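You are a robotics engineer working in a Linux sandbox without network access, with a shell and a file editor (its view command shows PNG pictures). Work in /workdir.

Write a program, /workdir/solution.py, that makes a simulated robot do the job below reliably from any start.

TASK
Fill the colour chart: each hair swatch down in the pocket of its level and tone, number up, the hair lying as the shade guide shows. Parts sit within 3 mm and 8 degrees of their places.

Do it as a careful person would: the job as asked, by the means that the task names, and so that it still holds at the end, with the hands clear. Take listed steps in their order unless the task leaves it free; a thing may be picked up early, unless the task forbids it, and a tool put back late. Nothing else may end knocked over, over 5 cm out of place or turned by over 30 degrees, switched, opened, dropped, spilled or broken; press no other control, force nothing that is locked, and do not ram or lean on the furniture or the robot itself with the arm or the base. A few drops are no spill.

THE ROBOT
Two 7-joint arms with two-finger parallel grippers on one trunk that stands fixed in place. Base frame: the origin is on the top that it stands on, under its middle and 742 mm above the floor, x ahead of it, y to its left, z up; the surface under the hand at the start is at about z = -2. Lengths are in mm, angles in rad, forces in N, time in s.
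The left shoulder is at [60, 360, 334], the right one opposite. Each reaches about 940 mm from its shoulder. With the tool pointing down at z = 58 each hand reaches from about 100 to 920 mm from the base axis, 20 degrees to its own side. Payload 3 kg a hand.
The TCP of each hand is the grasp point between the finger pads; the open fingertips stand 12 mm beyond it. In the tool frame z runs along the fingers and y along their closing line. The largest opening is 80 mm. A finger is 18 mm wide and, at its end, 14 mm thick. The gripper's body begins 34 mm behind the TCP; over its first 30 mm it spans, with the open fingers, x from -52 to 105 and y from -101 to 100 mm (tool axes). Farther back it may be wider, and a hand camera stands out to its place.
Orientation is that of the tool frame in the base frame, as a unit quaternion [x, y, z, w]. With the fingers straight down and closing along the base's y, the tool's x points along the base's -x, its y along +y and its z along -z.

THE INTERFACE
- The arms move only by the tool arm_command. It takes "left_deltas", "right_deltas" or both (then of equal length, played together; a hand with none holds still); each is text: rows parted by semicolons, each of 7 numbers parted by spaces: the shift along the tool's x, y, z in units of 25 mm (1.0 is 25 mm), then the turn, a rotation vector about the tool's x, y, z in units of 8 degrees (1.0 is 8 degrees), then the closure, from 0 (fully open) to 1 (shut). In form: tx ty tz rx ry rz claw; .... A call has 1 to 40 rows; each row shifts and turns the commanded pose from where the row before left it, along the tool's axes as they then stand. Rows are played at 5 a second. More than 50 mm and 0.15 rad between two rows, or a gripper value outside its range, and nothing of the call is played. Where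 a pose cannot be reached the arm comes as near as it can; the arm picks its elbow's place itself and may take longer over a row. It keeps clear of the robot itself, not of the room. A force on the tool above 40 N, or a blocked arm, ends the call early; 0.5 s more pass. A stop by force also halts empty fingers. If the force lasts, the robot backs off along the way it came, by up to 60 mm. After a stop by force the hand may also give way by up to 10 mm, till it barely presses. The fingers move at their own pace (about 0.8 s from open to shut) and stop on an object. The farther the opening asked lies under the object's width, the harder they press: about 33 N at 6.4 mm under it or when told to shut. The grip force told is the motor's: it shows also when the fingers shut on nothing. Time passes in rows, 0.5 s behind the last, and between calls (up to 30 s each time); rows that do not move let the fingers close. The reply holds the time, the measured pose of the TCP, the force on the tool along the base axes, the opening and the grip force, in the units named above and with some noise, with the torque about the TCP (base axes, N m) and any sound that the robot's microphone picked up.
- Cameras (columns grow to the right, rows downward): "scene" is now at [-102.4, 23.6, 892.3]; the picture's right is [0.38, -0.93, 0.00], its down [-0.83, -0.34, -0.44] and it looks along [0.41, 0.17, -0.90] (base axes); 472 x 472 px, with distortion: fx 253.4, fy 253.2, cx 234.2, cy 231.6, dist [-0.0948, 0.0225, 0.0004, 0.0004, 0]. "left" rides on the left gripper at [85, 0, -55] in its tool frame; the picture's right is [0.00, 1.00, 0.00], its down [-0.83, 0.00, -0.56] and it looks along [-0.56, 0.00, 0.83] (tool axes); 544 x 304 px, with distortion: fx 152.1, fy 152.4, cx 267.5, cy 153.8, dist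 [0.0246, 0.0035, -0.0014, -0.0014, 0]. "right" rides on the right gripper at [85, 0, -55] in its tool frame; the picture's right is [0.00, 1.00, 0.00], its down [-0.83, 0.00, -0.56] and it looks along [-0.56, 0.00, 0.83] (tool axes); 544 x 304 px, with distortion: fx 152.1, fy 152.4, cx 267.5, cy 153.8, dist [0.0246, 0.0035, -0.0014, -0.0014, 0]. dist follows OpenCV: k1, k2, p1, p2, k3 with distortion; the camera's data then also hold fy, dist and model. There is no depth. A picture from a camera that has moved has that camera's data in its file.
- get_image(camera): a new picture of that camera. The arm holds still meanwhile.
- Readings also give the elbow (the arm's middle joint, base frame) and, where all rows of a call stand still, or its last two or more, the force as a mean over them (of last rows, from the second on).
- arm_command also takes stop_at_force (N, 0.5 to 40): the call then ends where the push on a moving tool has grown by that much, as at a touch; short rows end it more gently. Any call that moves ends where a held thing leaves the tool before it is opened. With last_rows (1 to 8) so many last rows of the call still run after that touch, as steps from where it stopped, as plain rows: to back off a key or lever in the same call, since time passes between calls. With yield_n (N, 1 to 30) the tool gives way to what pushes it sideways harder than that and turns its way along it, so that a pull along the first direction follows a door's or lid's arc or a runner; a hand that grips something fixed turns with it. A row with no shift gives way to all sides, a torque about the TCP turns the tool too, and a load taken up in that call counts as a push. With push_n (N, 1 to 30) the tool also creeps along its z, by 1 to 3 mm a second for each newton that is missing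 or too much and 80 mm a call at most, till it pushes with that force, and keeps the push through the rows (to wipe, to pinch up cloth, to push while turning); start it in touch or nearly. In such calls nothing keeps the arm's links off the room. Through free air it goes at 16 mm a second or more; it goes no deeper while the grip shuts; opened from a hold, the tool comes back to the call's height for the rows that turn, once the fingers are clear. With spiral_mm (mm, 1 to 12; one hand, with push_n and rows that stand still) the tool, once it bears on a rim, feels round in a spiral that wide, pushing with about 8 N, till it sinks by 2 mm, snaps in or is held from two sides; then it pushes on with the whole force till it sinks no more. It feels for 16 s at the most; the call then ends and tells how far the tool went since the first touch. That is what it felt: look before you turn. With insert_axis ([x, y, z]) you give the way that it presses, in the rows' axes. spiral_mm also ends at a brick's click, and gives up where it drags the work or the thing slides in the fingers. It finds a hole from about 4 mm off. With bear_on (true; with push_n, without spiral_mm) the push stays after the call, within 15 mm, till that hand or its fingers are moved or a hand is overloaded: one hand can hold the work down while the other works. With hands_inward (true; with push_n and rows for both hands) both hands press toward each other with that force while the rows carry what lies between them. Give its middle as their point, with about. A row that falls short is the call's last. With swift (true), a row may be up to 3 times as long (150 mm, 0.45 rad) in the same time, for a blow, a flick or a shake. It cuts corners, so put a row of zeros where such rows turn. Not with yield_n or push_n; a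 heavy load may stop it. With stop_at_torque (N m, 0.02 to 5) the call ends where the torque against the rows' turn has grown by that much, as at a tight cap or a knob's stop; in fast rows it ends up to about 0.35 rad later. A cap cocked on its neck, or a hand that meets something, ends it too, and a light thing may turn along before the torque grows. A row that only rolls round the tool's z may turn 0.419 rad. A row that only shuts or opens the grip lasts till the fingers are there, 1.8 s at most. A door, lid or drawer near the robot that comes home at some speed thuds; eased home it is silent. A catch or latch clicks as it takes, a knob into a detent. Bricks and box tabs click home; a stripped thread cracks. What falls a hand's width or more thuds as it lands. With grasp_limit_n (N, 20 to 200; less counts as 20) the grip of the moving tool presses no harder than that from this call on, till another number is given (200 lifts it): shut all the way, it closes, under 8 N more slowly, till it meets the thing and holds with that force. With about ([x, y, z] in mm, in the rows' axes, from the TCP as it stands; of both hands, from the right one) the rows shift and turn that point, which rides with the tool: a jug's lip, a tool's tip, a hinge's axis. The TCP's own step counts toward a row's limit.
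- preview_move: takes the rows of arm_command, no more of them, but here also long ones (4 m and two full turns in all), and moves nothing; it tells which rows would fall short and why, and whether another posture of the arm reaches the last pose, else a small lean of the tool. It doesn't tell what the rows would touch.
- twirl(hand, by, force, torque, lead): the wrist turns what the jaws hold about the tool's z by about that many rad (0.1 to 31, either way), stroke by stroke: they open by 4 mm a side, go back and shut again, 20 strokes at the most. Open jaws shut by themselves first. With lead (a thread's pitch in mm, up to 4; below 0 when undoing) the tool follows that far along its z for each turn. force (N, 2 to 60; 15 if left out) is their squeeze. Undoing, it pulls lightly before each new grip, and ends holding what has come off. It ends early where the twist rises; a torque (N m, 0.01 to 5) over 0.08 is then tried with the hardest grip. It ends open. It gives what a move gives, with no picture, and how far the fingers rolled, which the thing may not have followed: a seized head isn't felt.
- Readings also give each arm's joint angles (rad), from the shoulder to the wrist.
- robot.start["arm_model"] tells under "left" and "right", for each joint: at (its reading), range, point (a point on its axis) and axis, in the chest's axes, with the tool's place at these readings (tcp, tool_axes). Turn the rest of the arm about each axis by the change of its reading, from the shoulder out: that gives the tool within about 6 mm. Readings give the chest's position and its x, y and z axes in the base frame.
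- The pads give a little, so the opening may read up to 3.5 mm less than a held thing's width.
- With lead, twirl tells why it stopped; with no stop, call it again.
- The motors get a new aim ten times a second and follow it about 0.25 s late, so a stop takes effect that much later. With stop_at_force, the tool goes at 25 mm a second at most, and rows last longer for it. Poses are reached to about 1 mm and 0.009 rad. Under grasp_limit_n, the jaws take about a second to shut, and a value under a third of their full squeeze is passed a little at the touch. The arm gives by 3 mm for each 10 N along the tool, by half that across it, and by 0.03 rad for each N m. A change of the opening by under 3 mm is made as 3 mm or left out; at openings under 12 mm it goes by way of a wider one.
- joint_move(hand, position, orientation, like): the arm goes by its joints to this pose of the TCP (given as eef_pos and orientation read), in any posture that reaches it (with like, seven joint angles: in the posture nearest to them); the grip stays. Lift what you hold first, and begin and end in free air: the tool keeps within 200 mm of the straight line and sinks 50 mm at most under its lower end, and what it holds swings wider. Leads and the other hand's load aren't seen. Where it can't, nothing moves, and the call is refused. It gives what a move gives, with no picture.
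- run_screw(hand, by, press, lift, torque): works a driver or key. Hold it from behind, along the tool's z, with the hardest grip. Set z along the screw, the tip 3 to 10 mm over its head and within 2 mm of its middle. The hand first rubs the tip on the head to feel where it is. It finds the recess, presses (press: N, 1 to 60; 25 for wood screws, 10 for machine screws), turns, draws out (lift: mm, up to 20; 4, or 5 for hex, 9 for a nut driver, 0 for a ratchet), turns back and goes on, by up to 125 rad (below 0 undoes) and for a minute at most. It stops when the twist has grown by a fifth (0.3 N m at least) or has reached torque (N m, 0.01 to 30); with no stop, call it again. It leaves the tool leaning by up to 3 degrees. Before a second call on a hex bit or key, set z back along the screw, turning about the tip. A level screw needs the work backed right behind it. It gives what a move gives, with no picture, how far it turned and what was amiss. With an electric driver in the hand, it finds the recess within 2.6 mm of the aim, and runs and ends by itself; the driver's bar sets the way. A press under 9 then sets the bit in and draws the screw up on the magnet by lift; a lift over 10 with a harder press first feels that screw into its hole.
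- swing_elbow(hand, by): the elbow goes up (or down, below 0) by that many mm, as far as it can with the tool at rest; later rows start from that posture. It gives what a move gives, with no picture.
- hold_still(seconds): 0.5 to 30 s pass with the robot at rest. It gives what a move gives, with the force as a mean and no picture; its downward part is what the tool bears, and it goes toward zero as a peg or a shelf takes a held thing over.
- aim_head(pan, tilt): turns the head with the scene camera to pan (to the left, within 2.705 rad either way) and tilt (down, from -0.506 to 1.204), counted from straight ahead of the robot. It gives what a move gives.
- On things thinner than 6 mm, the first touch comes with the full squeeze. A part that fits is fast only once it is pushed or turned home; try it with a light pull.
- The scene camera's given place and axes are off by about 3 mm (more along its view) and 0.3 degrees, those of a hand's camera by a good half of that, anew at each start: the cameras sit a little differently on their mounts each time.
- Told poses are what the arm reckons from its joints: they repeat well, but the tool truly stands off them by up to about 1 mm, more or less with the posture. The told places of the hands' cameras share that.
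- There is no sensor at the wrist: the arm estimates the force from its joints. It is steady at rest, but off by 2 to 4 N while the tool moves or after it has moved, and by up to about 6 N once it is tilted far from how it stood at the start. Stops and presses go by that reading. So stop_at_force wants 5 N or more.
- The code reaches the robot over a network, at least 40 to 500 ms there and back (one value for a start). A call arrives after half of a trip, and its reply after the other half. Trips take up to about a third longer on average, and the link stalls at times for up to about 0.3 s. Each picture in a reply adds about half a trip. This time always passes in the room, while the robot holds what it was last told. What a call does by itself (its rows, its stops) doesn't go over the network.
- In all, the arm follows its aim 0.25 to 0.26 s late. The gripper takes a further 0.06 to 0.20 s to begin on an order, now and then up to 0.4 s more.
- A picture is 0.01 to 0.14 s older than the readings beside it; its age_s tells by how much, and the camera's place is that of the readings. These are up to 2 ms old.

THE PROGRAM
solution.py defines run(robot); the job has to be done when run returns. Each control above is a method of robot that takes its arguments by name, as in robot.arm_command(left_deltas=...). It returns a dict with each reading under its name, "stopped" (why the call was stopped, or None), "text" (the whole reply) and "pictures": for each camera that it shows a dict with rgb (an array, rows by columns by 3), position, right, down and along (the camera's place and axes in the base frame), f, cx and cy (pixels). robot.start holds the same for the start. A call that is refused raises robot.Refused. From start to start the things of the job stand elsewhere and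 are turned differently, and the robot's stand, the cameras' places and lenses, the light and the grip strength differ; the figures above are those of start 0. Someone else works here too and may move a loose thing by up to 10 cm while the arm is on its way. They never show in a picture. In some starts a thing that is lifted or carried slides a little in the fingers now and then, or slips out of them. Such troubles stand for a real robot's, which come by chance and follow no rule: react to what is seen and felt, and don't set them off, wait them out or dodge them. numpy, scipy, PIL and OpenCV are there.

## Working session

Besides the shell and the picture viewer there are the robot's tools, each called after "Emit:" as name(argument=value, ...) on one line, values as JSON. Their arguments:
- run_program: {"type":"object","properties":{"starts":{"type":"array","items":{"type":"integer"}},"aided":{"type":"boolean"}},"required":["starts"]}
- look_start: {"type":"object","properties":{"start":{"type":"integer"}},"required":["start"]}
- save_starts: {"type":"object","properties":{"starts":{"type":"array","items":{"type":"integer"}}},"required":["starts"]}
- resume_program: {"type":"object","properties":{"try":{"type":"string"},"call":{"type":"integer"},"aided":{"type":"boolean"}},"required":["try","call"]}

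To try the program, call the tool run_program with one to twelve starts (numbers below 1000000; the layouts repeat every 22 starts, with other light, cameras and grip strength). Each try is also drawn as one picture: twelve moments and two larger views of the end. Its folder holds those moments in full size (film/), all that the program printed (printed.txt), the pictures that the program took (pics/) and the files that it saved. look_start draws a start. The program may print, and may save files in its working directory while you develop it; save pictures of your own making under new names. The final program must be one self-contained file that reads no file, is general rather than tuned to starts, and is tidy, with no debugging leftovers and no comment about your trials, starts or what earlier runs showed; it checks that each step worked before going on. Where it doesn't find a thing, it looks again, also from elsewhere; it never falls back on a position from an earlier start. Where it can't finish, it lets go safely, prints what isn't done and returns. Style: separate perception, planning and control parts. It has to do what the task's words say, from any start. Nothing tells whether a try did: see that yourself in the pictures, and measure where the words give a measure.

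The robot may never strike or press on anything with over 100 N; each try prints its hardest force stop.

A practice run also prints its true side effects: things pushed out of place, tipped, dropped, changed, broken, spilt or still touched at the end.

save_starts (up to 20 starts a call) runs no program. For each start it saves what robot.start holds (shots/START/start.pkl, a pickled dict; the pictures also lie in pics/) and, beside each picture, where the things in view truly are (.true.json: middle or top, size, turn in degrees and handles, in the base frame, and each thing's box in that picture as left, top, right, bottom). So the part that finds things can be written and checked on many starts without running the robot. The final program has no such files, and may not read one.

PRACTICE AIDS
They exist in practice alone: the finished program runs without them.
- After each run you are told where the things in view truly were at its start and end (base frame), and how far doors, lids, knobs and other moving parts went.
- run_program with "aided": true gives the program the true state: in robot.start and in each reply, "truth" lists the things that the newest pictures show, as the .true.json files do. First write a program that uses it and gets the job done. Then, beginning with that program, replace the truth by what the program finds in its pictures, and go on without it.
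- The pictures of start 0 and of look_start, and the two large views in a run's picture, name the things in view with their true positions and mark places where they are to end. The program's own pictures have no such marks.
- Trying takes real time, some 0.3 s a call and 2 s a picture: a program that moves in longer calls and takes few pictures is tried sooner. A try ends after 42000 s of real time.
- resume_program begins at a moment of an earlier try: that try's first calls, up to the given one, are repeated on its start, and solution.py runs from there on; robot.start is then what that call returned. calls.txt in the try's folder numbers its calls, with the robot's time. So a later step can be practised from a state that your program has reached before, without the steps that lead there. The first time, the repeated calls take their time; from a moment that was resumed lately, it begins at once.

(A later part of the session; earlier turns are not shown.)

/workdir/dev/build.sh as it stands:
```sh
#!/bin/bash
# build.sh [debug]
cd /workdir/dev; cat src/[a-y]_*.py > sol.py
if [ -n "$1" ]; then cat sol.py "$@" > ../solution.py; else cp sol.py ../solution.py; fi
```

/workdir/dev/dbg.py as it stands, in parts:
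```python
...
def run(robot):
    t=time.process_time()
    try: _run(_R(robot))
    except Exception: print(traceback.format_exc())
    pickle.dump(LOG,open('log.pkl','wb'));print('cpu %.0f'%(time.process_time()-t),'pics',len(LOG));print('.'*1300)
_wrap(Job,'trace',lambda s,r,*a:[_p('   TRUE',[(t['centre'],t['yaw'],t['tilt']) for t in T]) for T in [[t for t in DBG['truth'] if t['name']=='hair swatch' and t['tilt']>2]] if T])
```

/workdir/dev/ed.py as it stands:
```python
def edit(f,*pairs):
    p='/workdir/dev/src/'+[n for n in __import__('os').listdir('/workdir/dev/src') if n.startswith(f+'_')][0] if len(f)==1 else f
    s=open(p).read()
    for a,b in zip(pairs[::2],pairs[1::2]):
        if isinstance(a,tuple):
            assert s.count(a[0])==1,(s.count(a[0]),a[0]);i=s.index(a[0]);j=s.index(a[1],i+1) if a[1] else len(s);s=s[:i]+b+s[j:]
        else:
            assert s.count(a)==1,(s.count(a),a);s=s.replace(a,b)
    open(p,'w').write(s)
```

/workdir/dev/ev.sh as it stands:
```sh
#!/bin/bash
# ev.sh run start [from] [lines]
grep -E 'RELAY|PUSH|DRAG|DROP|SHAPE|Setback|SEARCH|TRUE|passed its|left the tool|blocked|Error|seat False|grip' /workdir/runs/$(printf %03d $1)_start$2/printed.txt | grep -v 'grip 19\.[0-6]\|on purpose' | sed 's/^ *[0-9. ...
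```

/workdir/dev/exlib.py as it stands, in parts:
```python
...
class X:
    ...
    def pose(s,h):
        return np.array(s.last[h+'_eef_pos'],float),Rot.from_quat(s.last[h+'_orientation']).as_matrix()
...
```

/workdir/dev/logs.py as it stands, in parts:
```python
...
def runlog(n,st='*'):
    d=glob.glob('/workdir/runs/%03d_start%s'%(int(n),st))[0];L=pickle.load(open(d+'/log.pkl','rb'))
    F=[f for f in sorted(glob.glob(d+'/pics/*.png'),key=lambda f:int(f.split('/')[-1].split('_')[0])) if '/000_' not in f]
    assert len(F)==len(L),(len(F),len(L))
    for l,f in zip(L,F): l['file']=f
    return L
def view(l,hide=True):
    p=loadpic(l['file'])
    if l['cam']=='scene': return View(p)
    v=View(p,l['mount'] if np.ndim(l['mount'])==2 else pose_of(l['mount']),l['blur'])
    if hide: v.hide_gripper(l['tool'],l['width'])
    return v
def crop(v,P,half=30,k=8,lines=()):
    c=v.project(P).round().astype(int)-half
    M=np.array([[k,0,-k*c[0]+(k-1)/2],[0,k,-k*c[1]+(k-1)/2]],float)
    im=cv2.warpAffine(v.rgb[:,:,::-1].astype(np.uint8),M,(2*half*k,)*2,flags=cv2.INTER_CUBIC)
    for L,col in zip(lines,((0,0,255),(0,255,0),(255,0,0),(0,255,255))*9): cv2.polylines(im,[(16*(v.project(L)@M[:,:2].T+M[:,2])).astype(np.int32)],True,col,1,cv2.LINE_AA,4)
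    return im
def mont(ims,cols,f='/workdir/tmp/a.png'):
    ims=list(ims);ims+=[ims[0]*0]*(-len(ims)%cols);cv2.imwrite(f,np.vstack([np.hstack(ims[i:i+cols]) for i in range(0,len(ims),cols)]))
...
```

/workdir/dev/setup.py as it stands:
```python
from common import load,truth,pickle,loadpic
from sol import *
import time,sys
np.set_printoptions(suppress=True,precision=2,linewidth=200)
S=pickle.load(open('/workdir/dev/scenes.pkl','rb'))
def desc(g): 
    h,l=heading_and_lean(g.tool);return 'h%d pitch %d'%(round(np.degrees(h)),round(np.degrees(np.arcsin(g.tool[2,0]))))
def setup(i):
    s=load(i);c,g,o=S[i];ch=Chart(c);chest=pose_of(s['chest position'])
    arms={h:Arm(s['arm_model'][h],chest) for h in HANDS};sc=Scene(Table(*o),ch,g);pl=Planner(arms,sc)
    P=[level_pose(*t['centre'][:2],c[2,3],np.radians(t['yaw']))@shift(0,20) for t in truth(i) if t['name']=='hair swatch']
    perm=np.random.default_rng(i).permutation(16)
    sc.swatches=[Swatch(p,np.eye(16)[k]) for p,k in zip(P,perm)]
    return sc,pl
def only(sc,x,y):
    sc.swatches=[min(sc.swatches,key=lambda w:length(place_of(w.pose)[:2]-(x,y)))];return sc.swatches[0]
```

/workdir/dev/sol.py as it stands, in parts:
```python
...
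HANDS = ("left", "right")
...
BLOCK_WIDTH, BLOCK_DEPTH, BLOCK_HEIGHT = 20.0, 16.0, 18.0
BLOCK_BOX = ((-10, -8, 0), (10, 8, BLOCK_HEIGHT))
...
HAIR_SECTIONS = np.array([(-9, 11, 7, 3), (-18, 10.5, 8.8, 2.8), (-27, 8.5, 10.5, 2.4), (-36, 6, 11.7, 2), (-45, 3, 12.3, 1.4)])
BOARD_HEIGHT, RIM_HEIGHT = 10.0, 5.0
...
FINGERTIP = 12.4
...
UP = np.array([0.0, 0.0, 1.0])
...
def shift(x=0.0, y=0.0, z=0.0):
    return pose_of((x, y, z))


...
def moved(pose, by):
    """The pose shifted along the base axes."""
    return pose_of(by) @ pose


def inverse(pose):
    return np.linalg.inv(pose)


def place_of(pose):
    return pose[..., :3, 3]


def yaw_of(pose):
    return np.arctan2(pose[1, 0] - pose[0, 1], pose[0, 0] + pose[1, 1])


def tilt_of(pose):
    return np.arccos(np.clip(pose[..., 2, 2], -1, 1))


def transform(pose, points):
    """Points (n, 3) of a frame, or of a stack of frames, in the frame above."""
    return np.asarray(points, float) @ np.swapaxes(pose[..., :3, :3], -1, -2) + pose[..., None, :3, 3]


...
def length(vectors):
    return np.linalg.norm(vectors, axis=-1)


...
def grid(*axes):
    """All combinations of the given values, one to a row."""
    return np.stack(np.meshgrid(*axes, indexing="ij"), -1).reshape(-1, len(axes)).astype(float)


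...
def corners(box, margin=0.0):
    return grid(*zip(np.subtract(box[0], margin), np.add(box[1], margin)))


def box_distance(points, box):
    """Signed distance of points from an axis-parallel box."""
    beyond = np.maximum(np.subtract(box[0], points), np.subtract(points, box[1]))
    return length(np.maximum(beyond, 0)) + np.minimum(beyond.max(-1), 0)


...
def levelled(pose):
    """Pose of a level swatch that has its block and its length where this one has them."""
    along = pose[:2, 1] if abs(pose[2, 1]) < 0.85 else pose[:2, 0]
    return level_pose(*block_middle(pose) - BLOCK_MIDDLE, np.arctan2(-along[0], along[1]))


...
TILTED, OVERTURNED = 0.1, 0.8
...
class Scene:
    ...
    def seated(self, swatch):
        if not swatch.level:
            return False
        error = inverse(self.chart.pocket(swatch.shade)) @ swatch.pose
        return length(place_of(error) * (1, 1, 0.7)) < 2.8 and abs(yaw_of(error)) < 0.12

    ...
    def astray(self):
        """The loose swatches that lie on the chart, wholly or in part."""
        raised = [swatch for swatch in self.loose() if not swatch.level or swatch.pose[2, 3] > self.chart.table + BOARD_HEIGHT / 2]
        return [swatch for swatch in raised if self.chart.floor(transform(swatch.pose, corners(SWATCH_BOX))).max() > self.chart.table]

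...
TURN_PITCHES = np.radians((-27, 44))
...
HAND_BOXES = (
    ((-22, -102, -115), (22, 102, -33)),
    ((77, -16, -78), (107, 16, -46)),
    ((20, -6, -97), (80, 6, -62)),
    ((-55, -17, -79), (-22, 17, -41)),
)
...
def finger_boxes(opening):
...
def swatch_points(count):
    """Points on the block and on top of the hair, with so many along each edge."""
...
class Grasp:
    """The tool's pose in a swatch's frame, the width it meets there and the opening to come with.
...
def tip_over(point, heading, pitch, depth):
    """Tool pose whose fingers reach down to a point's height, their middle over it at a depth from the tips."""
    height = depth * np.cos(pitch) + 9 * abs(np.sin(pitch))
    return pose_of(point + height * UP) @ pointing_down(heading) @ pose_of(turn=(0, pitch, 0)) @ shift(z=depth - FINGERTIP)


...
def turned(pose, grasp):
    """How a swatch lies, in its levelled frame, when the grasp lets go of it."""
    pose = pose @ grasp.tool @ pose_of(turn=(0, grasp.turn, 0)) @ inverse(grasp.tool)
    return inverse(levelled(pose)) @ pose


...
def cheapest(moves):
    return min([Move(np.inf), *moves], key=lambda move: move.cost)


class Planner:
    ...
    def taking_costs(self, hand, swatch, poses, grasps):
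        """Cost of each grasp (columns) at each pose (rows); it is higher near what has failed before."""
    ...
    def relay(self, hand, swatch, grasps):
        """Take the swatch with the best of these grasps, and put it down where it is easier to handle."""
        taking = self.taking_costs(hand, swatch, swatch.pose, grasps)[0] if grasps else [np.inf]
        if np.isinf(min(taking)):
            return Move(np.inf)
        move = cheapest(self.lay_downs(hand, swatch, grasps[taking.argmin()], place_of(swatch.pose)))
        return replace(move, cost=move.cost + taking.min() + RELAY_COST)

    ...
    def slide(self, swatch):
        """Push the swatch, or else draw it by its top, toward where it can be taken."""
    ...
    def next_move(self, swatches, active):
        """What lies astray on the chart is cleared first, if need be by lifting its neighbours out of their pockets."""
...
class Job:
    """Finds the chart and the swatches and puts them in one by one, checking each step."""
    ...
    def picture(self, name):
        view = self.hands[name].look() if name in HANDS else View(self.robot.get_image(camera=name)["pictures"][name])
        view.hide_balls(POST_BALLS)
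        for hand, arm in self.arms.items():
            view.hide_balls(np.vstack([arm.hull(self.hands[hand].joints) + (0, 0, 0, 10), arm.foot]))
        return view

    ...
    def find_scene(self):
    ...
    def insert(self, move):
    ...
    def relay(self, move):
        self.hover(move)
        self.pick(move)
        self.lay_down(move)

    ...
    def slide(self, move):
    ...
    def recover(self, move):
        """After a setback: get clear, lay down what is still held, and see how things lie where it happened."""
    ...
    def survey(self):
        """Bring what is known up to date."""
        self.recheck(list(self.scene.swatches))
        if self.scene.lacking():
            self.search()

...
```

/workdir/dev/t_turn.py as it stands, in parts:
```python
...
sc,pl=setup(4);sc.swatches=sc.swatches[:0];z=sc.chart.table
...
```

```bash
cd /workdir/dev; sed -i "s/|TRUE|/|/; s/grip 19\\\\.\[0-6\]/grip 19\\\\.[0-6]\\\\|grip 0.0/" ev.sh; ./ev.sh 16 12 1 40 | cut -c1-120; echo; ./ev.sh 16 3 1 60 | cut -c1-120
```

```text
SEARCH 16
DROP [([333, 165, 18], 82, 159)]
SHAPE None
SEARCH 1
SHAPE None
SHAPE None
SHAPE None
SHAPE None
SHAPE None
SHAPE [348 164. 32.8] 62 tilt 160
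#330 RELAY None right cost 3.7 [348 164. 32.8] 62 tilt 160 h111 p-20 op32 turn0 [284 35 22.1] 114 tilt 160
SHAPE [283 32 18.9] 139 tilt 159
DROP [([272, 22, 3], 134, 159), ([293, 223, 20], -176, 90)]
SHAPE [312 233 18.6] -88 tilt 88
#404 RELAY None right cost 3.3 [312 233 18.6] -88 tilt 88 h-87 p0 op32 turn0 [440 60 12.3] -47 tilt 88
grip 17.5
SHAPE [441 60 9. ] -46 tilt 89
DROP [([272, 22, 3], 134, 159), ([342, 271, 22], 83, 90), ([433, 40, 10], -134, 90)]
SHAPE [352 289 19.2] 3 tilt 89
#456 RELAY None right cost 3.4 [352 289 19.2] 3 tilt 89 h-99 p0 op32 turn0 [504 68 13.1] 54 tilt 89
grip 17.5
SHAPE [504 69 8.6] 49 tilt 89
DROP [([272, 22, 3], 134, 159), ([304, 206, 20], -149, 5), ([513, 48, 10], 135, 90), ([433, 40, 10], -134, 90)]
#540 RELAY 6.4 right cost 2.4 [339. 214 8.9] -84 h-90 p0 op32 turn0 [157 169 -1.1] -90.0
!swatch 4.4 isn't where it was thought to be.
SHAPE [304 184 19.8] -103 tilt 93
#586 RELAY None right cost 3.5 [304 184 19.8] -103 tilt 93 h-88 p0 op32 turn0 [364 12. 13.2] -47 tilt 93
grip 17.5
SHAPE [364 12 8.7] -46 tilt 89
#652 RELAY None left cost 5.3 [283 32 18.9] 139 tilt 159 h-77 p24 op68 turn71 [222 -69 20.1] 99 tilt 109
grip 57.4
SHAPE [221 -77 9.3] 90 tilt 92
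#675 RELAY None left cost 4.1 [441 60 9. ] -46 tilt 89 h2 p62 op68 turn71 [464 -12. 5.2] 134 tilt 18
grip 55.5
#721 RELAY None right cost 4.1 [504 69 8.6] 49 tilt 89 h177 p62 op69 turn71 [464 20 5.1] 45 tilt 18
grip 55.7
DROP [([241, -67, 10], 3, 90), ([357, -8, 10], -134, 90), ([296, 233, 20], -85, 4)]
#756 RELAY 6.4 right cost 2.4 [339 213 9.7] -81 h-90 p0 op32 turn0 [313 47. -1.1] -0.0
#809 RELAY None left cost 4 [364 12 8.7] -46 tilt 89 h3 p62 op68 turn71 [384 -20 5.1] 134 tilt 18
grip 55.7

SEARCH 16
DROP [([254, -32, 17], -127, 8)]
DROP [([381, 4, 17], -82, 7)]
#178 PUSH 4.3 left cost 8.1 [407 39 4.9] -83 h160 p-24 op80 turn0 [337. 95 4.9] -83.2
!swatch 4.3 hardly moved.
#202 DRAG 4.3 right cost 9.4 [406 40 4.2] -83 h100 p0 op0 turn0 [396 129 4.2] -83.4
!swatch 4.3 hardly moved.
#225 DRAG 4.3 left cost 9.5 [407 39 4.2] -83 h-120 p0 op0 turn0 [396 129. 4.2] -83.1
!swatch 4.3 hardly moved.
#246 PUSH 4.3 right cost 8.3 [407. 40 4.5] -83 h160 p-24 op80 turn0 [336 95 4.5] -83.2
!swatch 4.3 hardly moved.
#266 DRAG 4.3 left cost 9.6 [407 40 4.5] -81 h100 p0 op0 turn0 [394. 129 4.5] -81.7
!swatch 4.3 hardly moved.
#287 DRAG 4.3 right cost 9.8 [407. 39 4.1] -83 h-20 p0 op0 turn0 [373 123. 4.1] -83.4
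STOP #298 3 (right hand): the force on the tool passed its limit at 40 N (the readings are from after the stop) [408.7, 
!swatch 4.3 hardly moved.
#304 PUSH 4.3 right cost 8.8 [407 40. 4.6] -83 h-20 p35 op80 turn0 [336 95 4.6] -83.3
!swatch 4.3 hardly moved.
#322 DRAG 4.3 left cost 9.8 [407 39 4.6] -84 h-80 p0 op80 turn0 [399 129 4.6] -84.8
DROP [([319, -299, 6], 120, 90), ([388, 34, 16], -80, 18), ([381, 5, 17], -81, 7)]
SHAPE [337 -312. 4.7] -157 tilt 85
DROP [([319, -299, 6], 120, 90), ([388, 34, 16], -80, 18), ([386, -91, 15], 126, 145), ([381, 5, 17], -81, 7)]
SHAPE [396 -75 26. ] -18 tilt 147
#407 DRAG 10 right cost 8.6 [424 -97 4.2] -81 h80 p0 op0 turn0 [432 -156 4.2] -81.9
!swatch 10 hardly moved.
SHAPE [396 -74 25.3] -17 tilt 148
#434 DRAG 10 left cost 8.6 [423 -96 4.5] -83 h-100 p0 op0 turn0 [430 -156 4.5] -83.3
!swatch 10 hardly moved.
#458 DRAG 10 right cost 9 [422 -96 3.9] -83 h-40 p0 op0 turn0 [429 -156 3.9] -83.4
!swatch 10 hardly moved.
#478 DRAG 10 left cost 8.9 [423 -97 4.2] -82 h40 p0 op0 turn0 [431. -157. 4.2] -82.8
!swatch 10 hardly moved.
SHAPE [402 -74 24.3] -16 tilt 168
#510 DRAG 10 right cost 9 [422 -96 3.8] -83 h-100 p0 op80 turn0 [429 -156 3.8] -83.3
!swatch 10 hardly moved.
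SHAPE [397 -75 23.4] 90 tilt 167
#542 RELAY 10 right cost 2.9 [423 -96 4.9] -83 h-90 p0 op32 turn0 [439 -166 -5.3] -0.0
#557 RELAY None right cost 3.8 [397 -75 23.4] 90 tilt 167 h109 p-13 op32 turn0 [453 -288. 17.3] 161 tilt 167
SHAPE [453 -292 13.9] 176 tilt 159
DROP [([319, -299, 6], 120, 90), ([388, 34, 16], -80, 18), ([246, -1, 16], -88, 19), ([454, -308, -1], -179, 159), ([381
#602 DRAG 6.6 left cost 10 [275 -21 4.3] -82 h-160 p0 op0 turn0 [192 -56 4.3] -82.3
!swatch 6.6 hardly moved.
#624 DRAG 6.6 right cost 10 [275 -22 4.4] -83 h140 p0 op0 turn0 [191 -55 4.4] -83.5
!swatch 6.6 hardly moved.
#649 DRAG 6.6 left cost 10 [276. -21 4.7] -83 h60 p0 op0 turn0 [192 -55 4.7] -83.1
!swatch 6.6 hardly moved.
#676 DRAG 6.6 left cost 10 [275 -22 4.4] -83 h-100 p0 op80 turn0 [191 -55 4.4] -83.2
!swatch 6.6 hardly moved.
#694 DRAG 6.6 left cost 10 [276 -21 4.1] -83 h20 p0 op80 turn0 [192 -54 4.1] -83.3
!swatch 6.6 hardly moved.
#709 DRAG 6.6 left cost 10 [275 -22 4.1] -83 h-120 p0 op80 turn0 [191 -55 4.1] -83.3
!swatch 6.6 hardly moved.
#724 DRAG 6.6 left cost 10 [275 -22 5. ] -83 h-120 p0 op80 turn0 [191 -55 5. ] -83.1
!swatch 6.6 hardly moved.
#739 DRAG 6.6 left cost 10 [275 -22 5. ] -83 h-120 p0 op80 turn0 [191 -55 5. ] -83.2
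!swatch 6.6 hardly moved.
#757 DRAG 6.6 left cost 10 [276 -21. 4.3] -83 h160 p0 op80 turn0 [192 -54 4.3] -83.3
!swatch 6.6 hardly moved.
#775 DRAG 6.6 left cost 10 [275 -22. 4.1] -83 h120 p0 op80 turn0 [191 -55 4.1] -83.4
!swatch 6.6 hardly moved.
```

```bash
cd /workdir/dev
cat > /tmp/v.py <<'EOF'
import sys;sys.path.insert(0,'/workdir/dev')
from logs import *
ims=[]
for st,P in ((3,(395,18,18)),(3,(255,-10,18)),(2,(285,-25,18)),(2,(325,15,18))):
    L=runlog(16,st);P=np.array(P,float)
    C=[l for l in L[-30:] if l['cam']!='scene'];l=min(C,key=lambda l:length(place_of(view(l).pose)-P-(0,0,100)))
    ims.append(crop(view(l),P,70,4));ch=l['chart']
    for t in l['truth']:
        if t['name']=='hair swatch' and length(t['centre']-P)<70: print(st,transform(inverse(ch),[t['centre']])[0].round(),round(t['yaw']-np.degrees(yaw_of(ch))),t['tilt'])
mont(ims,2)
EOF
python /tmp/v.py; cat /tmp/p1 | sed 's/\.0 / /g; s/\. / /g; s/\.\]/]/g; s/  */ /g' | grep -v '^ push\|^ relay\|^ insert'
```

```text
3 [-65.  15.  21.] 3 18
3 [-37.   4.  22.] 2 7
3 [ -49. -138.   21.] -6 17
3 [ -23. -124.   19.] 0 0
2 [  55. -128.   23.] 23 22
2 [ -4. -95.  22.] -29 5
2 [  22. -124.   19.] 0 0
2 [  55. -128.   23.] 23 22
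2 [ -4. -95.  22.] -29 5
2 [  22. -124.   19.] 0 0
 drag left 12.2 [485 69] 127 h20 pitch -15 0 z32 [13 89] 
 drag right 9.4 [498 158] 127 h60 pitch 0 0 z30 [-11 89] 
 drag left 13.7 [ 17 -98] 114 h20 pitch 52 80 z32 [82 37] 
L 14 moves 24 rows [881] 117s
 drag left 13.2 [ 81 254] -71 h-160 pitch 52 80 z32 [ 68 -59] 
L 20 moves 24 rows [991] 63s
 high carry 91.0
L 1 moves 20 rows [954] 48s
L 2 moves 18 rows [726] 28s
L 3 moves 16 rows [721] 19s
L 4 moves 16 rows [778] 25s
L 5 moves 20 rows [786] 44s
 ROUTE True left [368.45 390.85 494 ] [116.13 -46.59 59.49] 3.2s
L 6 moves 19 rows [845] 80s
 ROUTE True left [308.78 48.97 59.23] [262.24 535.43 59.23] 2.5s
L 7 moves 19 rows [817] 76s
L 8 moves 20 rows [787] 34s
L 10 moves 20 rows [897] 29s
 drag left 13.2 [100 -33] 172 h-20 pitch 44 0 z33 [36 83] 
 high carry 140.0
L 11 moves 19 rows [855] 46s
L 12 moves 15 rows [597] 19s
 drag right 11.3 [ 69 215] -73 h-20 pitch -15 80 z32 [ 88 -20] 
L 13 moves 22 rows [782] 86s
L 17 moves 22 rows [815] 41s
 drag right 11 [212 397] 102 h60 pitch 44 0 z33 [ 75 -49] 
L 18 moves 17 rows [762] 38s
L 19 moves 19 rows [810] 57s
 drag right 10.2 [147 263] -69 h0 pitch -26 80 z33 [ 82 -37] 
L 21 moves 17 rows [633] 25s
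Counter({'insert': 281, 'elbow': 91, 'push': 56, 'drag': 8, 'relay': 2})
```

View /workdir/tmp/a.png

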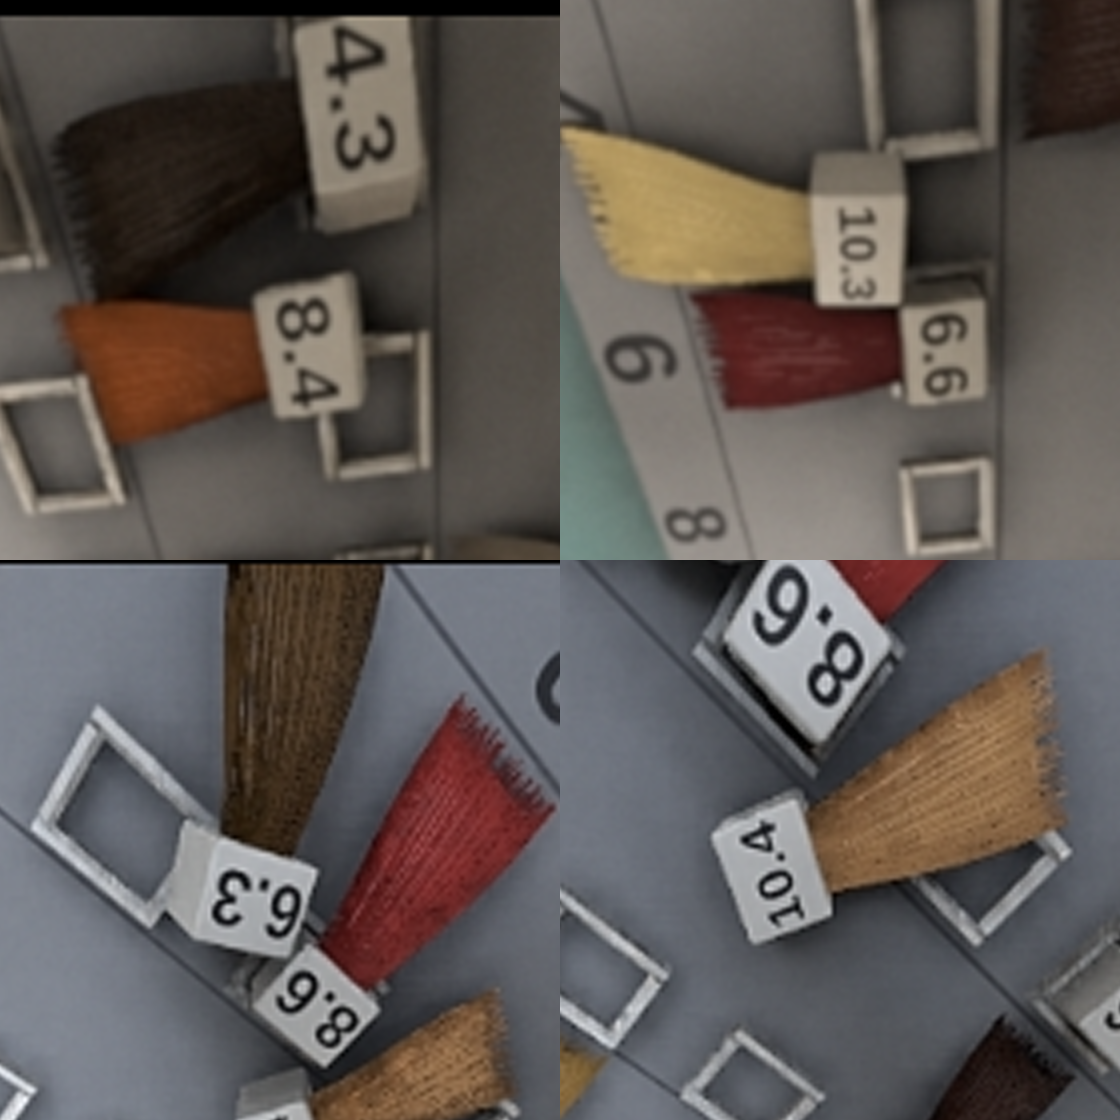

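```bash
cd /workdir/dev; cat > /tmp/e9.py <<'EOF'
import sys; sys.path.insert(0,'/workdir/dev')
from ed import edit
edit('c',('def rested(','RIM_POINTS ='),'''def hair_surface():
    y, z, wide, thick = HAIR_SECTIONS.T
    return np.vstack([np.column_stack([wide * np.cos(a), y, z + thick * np.sin(a)]) for a in np.arange(12) * np.pi / 6])


SWATCH_POINTS, HAIR_SURFACE = swatch_points(3), hair_surface()
''','"""Points on the block and on top of the hair, with','"""Points on the block and a little over the hair, with',
('def block_grasp(','def turned('),'''def block_grasp(pitch, heading, clearance=RIM_HEIGHT + 1.5, aside=0.0):
    """The fingers on two faces of the block, their tips at a clearance over its base; the angles are in degrees."""
    tool = tip_over(clearance * UP, np.radians(heading), np.radians(pitch), FINGERTIP - 3) @ shift(aside)
    cost = abs(pitch) / 19 + 0.5 * (heading > 0) + 0.3 * (clearance - RIM_HEIGHT - 1.5) + abs(aside) / 5
    return Grasp(tool, BLOCK_WIDTH if heading % 180 else BLOCK_DEPTH, BLOCK_WIDTH + 12, cost)


GRASPS = [block_grasp(*angles) for angles in grid((0, -12, 12, -24, 20, -33), (-90, 90))]
SPARE_GRASPS = [block_grasp(*values) for values in np.vstack([
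    grid([0], (-90, 0, 90, 180), (6.5, 11.5, 14.5), (0, -7, 7)), grid((-12, 12, -24, 20), (0, 180), [14.5], [0])])]


def fitting(grasps):
    """Those of the grasps that keep the swatch out of the palm and its hair from under the fingers."""
    def gap(grasp, points, boxes):
        return min(box_distance(transform(inverse(grasp.tool), points), box).min() for box in boxes)

    return [grasp for grasp in grasps
            if gap(grasp, SWATCH_POINTS, HAND_BOXES) > 3 and gap(grasp, HAIR_SURFACE, finger_boxes(grasp.width)) > 0]


def carrying_grasps(pose, grasps):
    """These grasps, made from above for a swatch that lies any way up."""
    frame = inverse(pose) @ levelled(pose)
    tolerance = 2 if tilt_of(pose) < TILTED else 5
    return [replace(grasp, tool=frame @ grasp.tool, tolerance=tolerance) for grasp in grasps]


def turning_grasps(pose, floor):
    """Grasps along an overturned swatch's length, with which a swing of the wrist rolls it toward number up.

    One that lies on its side is taken by its ends; upside down, its block stands free over the hair.
    """
    local = inverse(moved(levelled(pose), (floor - levelled(pose)[2, 3]) * UP)) @ pose
    if tilt_of(pose) > np.pi - OVERTURNED:
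        point, width, opening = np.array([0, -2, 10.5]), BLOCK_DEPTH, BLOCK_DEPTH + 18
    else:
        ends = transform(local, SWATCH_POINTS)[:, 1]
        point = np.array([transform(local, [(0, -20, 6)])[0, 0], (ends.min() + ends.max()) / 2, 4])
        width, opening = np.ptp(ends), np.ptp(ends) + 12
    grasps = [Grasp(inverse(local) @ tip_over(point, heading, first, 5), width, opening, abs(first), 5, last - first)
              for heading in (0, np.pi) for first, last in itertools.permutations(TURN_PITCHES)]
    return [grasp for grasp in grasps if tilt_of(turned(pose, grasp)) < tilt_of(pose) - 0.6]


def rested(poses, height):
    """Swatch poses raised or lowered until they touch a surface."""
    lowest = transform(poses, np.vstack([corners(BLOCK_BOX), HAIR_SURFACE]))[..., 2].min(-1)
    return moved(poses, (height - lowest)[..., None] * UP)


''',
'grasps = turning_grasps(poses[0], self.scene.chart.table)','grasps = fitting(turning_grasps(poses[0], self.scene.chart.table))',
'carrying_grasps(poses[0])[:count]','carrying_grasps(poses[0], GRASPS[:count])',
'''        taking = self.taking_costs(hand, swatch, swatch.pose, grasps)[0] if''','''        grasps = fitting(grasps)
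        taking = self.taking_costs(hand, swatch, swatch.pose, grasps)[0] if''',
('        for swatch in swatches:\n            moves += [self.relay','    def next_move('),'''        for swatch in swatches:
            on_table = not scene.seated(swatch) and swatch not in scene.astray()
            turns = turning_grasps(swatch.pose, scene.chart.table) if on_table else []
            ways = [self.relay(hand, swatch, turns) for hand in HANDS]
            if cheapest(ways).kind is None:
                ways = [self.relay(hand, swatch, carrying_grasps(swatch.pose, GRASPS + SPARE_GRASPS)) for hand in HANDS]
            moves += ways + ([self.slide(swatch)] if on_table and swatch.level else [])
        return cheapest(moves)

''')
EOF
python /tmp/e9.py; ./build.sh dbg.py; python t_turn.py | head -7
cat > ex11.py <<'EOF'


def true_list(job,name):
    job.picture(name);return [t for t in DBG['truth'] if t['name']=='hair swatch']
def _run(robot):
    job=Job(robot);job.find_scene();key=round(robot.start['pictures']['scene']['position'][0],1)
    rng=np.random.default_rng(int(abs(key)*10));sc,pl=job.scene,job.planner;job.survey()
    for k in range(4): job.insert(pl.next_move(sc.swatches,job.active))
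    n=0
    for k in range(400):
        if n>=24: break
        sw=sc.swatches[rng.integers(len(sc.swatches))];name='left' if sw.pose[1,3]>0 else 'right'
        v=(rng.choice([0,0,0,-12,12,-24,20]),rng.choice([0,180]),14.5);v+=(rng.choice([0,-7,7])*(v[0]==0),)
        if k%5==0: v=(0,rng.choice([-90,90]),rng.choice([11.5,14.5]),rng.choice([0,-7,7]))
        if not sw.level: continue
        m=pl.relay(name,sw,[block_grasp(*v)])
        if m.cost>12: continue
        n+=1;s=sc.seated(sw)
        try: job.relay(m);r='ok %s %.0f'%(place_of(inverse(m.target)@sw.pose).round(1),np.degrees(yaw_of(inverse(m.target)@sw.pose)))
        except Setback as e: r=str(e);job.recover(m)
        print('R',*map(float,v),'seated' if s else '',r)
EOF
./build.sh dbg.py ex11.py; sed -i "s/print('.'\*1300)/print(' '*2300+'.')/" dbg.py; ./build.sh dbg.py ex11.py
```

```text
side 2 relay left 4.8 0.4s
   turn 71.0 w 57 tilt 90.0 19.0 tips 4.0 2.9 [ 42.91 -20.99  -4.01] in tool [[-3.0, 28.0, 9.0], [4.0, -28.0, 8.0]]
side2 2 relay right 5.1 0.8s
   turn 71.0 w 56 tilt 90.0 19.0 tips 4.0 2.2 [ -95.41 -101.49   -6.04] in tool [[-3.0, -28.0, 9.0], [3.0, 28.0, 6.0]]
upside 4 relay left 4.6 0.7s
   turn 71.0 w 16 tilt 159.0 108.0 tips 10.5 10.5 [21.1  32.12  0.54] in tool [[8.0, 45.0, 24.0], [2.0, -9.0, 11.0]]
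end 2 None None inf 0.0s
```

Emit:
run_program(starts=[3,12], aided=true)

```text
start 3: the program ran to its end; ended at 1058 s after 553 calls; force stops 1, the hardest at 40 N; side effects: none; picture: runs/017_start3/film.png
truly, at the start (base frame, mm): hair swatch middle [249.0, -299.0, 4.0], turned -73.0 degrees; hair swatch middle [519.0, -182.0, 4.0], turned 148.0 degrees; hair swatch middle [294.0, 261.0, 4.0], turned -15.0 degrees; hair swatch middle [405.0, -241.0, 4.0], turned -160.0 degrees; hair swatch middle [164.0, 143.0, 4.0], turned -10.0 degrees; hair swatch middle [415.0, -377.0, 4.0], turned 8.0 degrees; hair swatch middle [412.0, 222.0, 4.0], turned 109.0 degrees; hair swatch middle [235.0, 166.0, 4.0], turned 177.0 degrees; hair swatch middle [386.0, 337.0, 4.0], turned -112.0 degrees; hair swatch middle [491.0, -298.0, 4.0], turned -70.0 degrees; hair swatch middle [116.0, 224.0, 4.0], turned -172.0 degrees; hair swatch middle [310.0, -229.0, 4.0], turned 26.0 degrees; hair swatch middle [484.0, 256.0, 4.0], turned 108.0 degrees; hair swatch middle [328.0, -423.0, 4.0], turned -29.0 degrees; hair swatch middle [258.0, 373.0, 4.0], turned -23.0 degrees; shade guide middle [670.0, 15.0, 128.0], turned -84.0 degrees
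truly, at the end (base frame, mm): hair swatch middle [249.0, -299.0, 4.0], turned -73.0 degrees; hair swatch middle [574.0, -291.0, 4.0], turned 0.0 degrees; hair swatch middle [477.0, 181.0, 4.0], turned 45.0 degrees; hair swatch middle [413.0, -269.0, 4.0], turned -179.0 degrees; hair swatch middle [504.0, -380.0, 4.0], turned 0.0 degrees; hair swatch middle [225.0, -449.0, 4.0], turned 19.0 degrees; hair swatch middle [415.0, -377.0, 4.0], turned 8.0 degrees; hair swatch middle [404.0, -100.0, 14.0], turned -83.0 degrees; hair swatch middle [235.0, 166.0, 4.0], turned 177.0 degrees; hair swatch middle [397.0, 171.0, 4.0], turned -136.0 degrees; hair swatch middle [489.0, -261.0, 4.0], turned -180.0 degrees; hair swatch middle [116.0, 224.0, 4.0], turned -172.0 degrees; hair swatch middle [460.0, -345.0, 4.0], turned 0.0 degrees; hair swatch middle [462.0, 299.0, 4.0], turned -180.0 degrees; hair swatch middle [440.0, -187.0, 4.0], turned 45.0 degrees; hair swatch middle [258.0, 373.0, 4.0], turned -23.0 degrees
 asked; the commanded pose now lies on the row's lin [463.5, 279.1, 22.8] [0.2, -0.4, 0.7] 15.0
1057.4    read 6.6(0.99/1.0/0.6) 0.3s
R -12.0 180.0 14.5 0.0  ok [ 0.2 -0.   0.1] -0
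cpu 120 pics 105
                                                                                                                                                                                                                                                                                                                                                                                                                                                                                                                                                                                                                                                                                                                                                                                                                                                                                                                                                                                                                                                                                                                                                                                                                                                                                                                                                                                                                                                                                                                                                                                                                                                                                                                                                                                                                                                                                                                                                                                                                                                                                                                                                                                                                                                                                                                                                                                            .

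start 12: the program ran to its end; ended at 111 s after 81 calls; force stops 0; side effects: none; picture: runs/017_start12/film.png
truly, at the start (base frame, mm): hair swatch middle [302.0, 21.0, 8.0], turned -76.0 degrees; hair swatch middle [268.0, -58.0, 8.0], turned 21.0 degrees; hair swatch middle [263.0, -162.0, 8.0], turned 147.0 degrees; hair swatch middle [398.0, 522.0, 8.0], turned 160.0 degrees; hair swatch middle [456.0, -60.0, 8.0], turned -51.0 degrees; hair swatch middle [341.0, -204.0, 8.0], turned 8.0 degrees; hair swatch middle [559.0, 553.0, 8.0], turned 57.0 degrees; hair swatch middle [494.0, 506.0, 8.0], turned -157.0 degrees; hair swatch middle [341.0, 406.0, 8.0], turned -79.0 degrees; hair swatch middle [389.0, -30.0, 8.0], turned -166.0 degrees; hair swatch middle [507.0, -126.0, 8.0], turned 13.0 degrees; hair swatch middle [443.0, 451.0, 8.0], turned -166.0 degrees; hair swatch middle [478.0, 37.0, 8.0], turned 89.0 degrees; hair swatch middle [268.0, 456.0, 8.0], turned -176.0 degrees; shade guide middle [679.0, 239.0, 132.0], turned -84.0 degrees
truly, at the end (base frame, mm): hair swatch middle [452.0, 271.0, 18.0], turned -84.0 degrees; hair swatch middle [237.0, 29.0, 8.0], turned 23.0 degrees; hair swatch middle [263.0, -162.0, 8.0], turned 147.0 degrees; hair swatch middle [398.0, 522.0, 8.0], turned 160.0 degrees; hair swatch middle [456.0, -60.0, 8.0], turned -51.0 degrees; hair swatch middle [341.0, -204.0, 8.0], turned 8.0 degrees; hair swatch middle [559.0, 553.0, 8.0], turned 57.0 degrees; hair swatch middle [494.0, 506.0, 8.0], turned -157.0 degrees; hair swatch middle [341.0, 406.0, 8.0], turned -79.0 degrees; hair swatch middle [389.0, -30.0, 8.0], turned -166.0 degrees; hair swatch middle [507.0, -126.0, 8.0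], turned 13.0 degrees; hair swatch middle [443.0, 451.0, 8.0], turned -166.0 degrees; hair swatch middle [478.0, 37.0, 8.0], turned 89.0 degrees; hair swatch middle [268.0, 456.0, 8.0], turned -176.0 degrees
~^^^^^^^^
  File "solution.py", line 1969, in confirm
    raise Setback(f"{swatch} isn't where it was thought to be")
<run_path>.Setback: swatch 6.1 isn't where it was thought to be

cpu 24 pics 21
                                                                                                                                                                                                                                                                                                                                                                                                                                                                                                                                                                                                                                                                                                                                                                                                                                                                                                                                                                                                                                                                                                                                                                                                                                                                                                                                                                                                                                                                                                                                                                                                                                                                                                                                                                                                                                                                                                                                                                                                                                                                         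                                                                                                                                                                                                                                                                                                                   .
```

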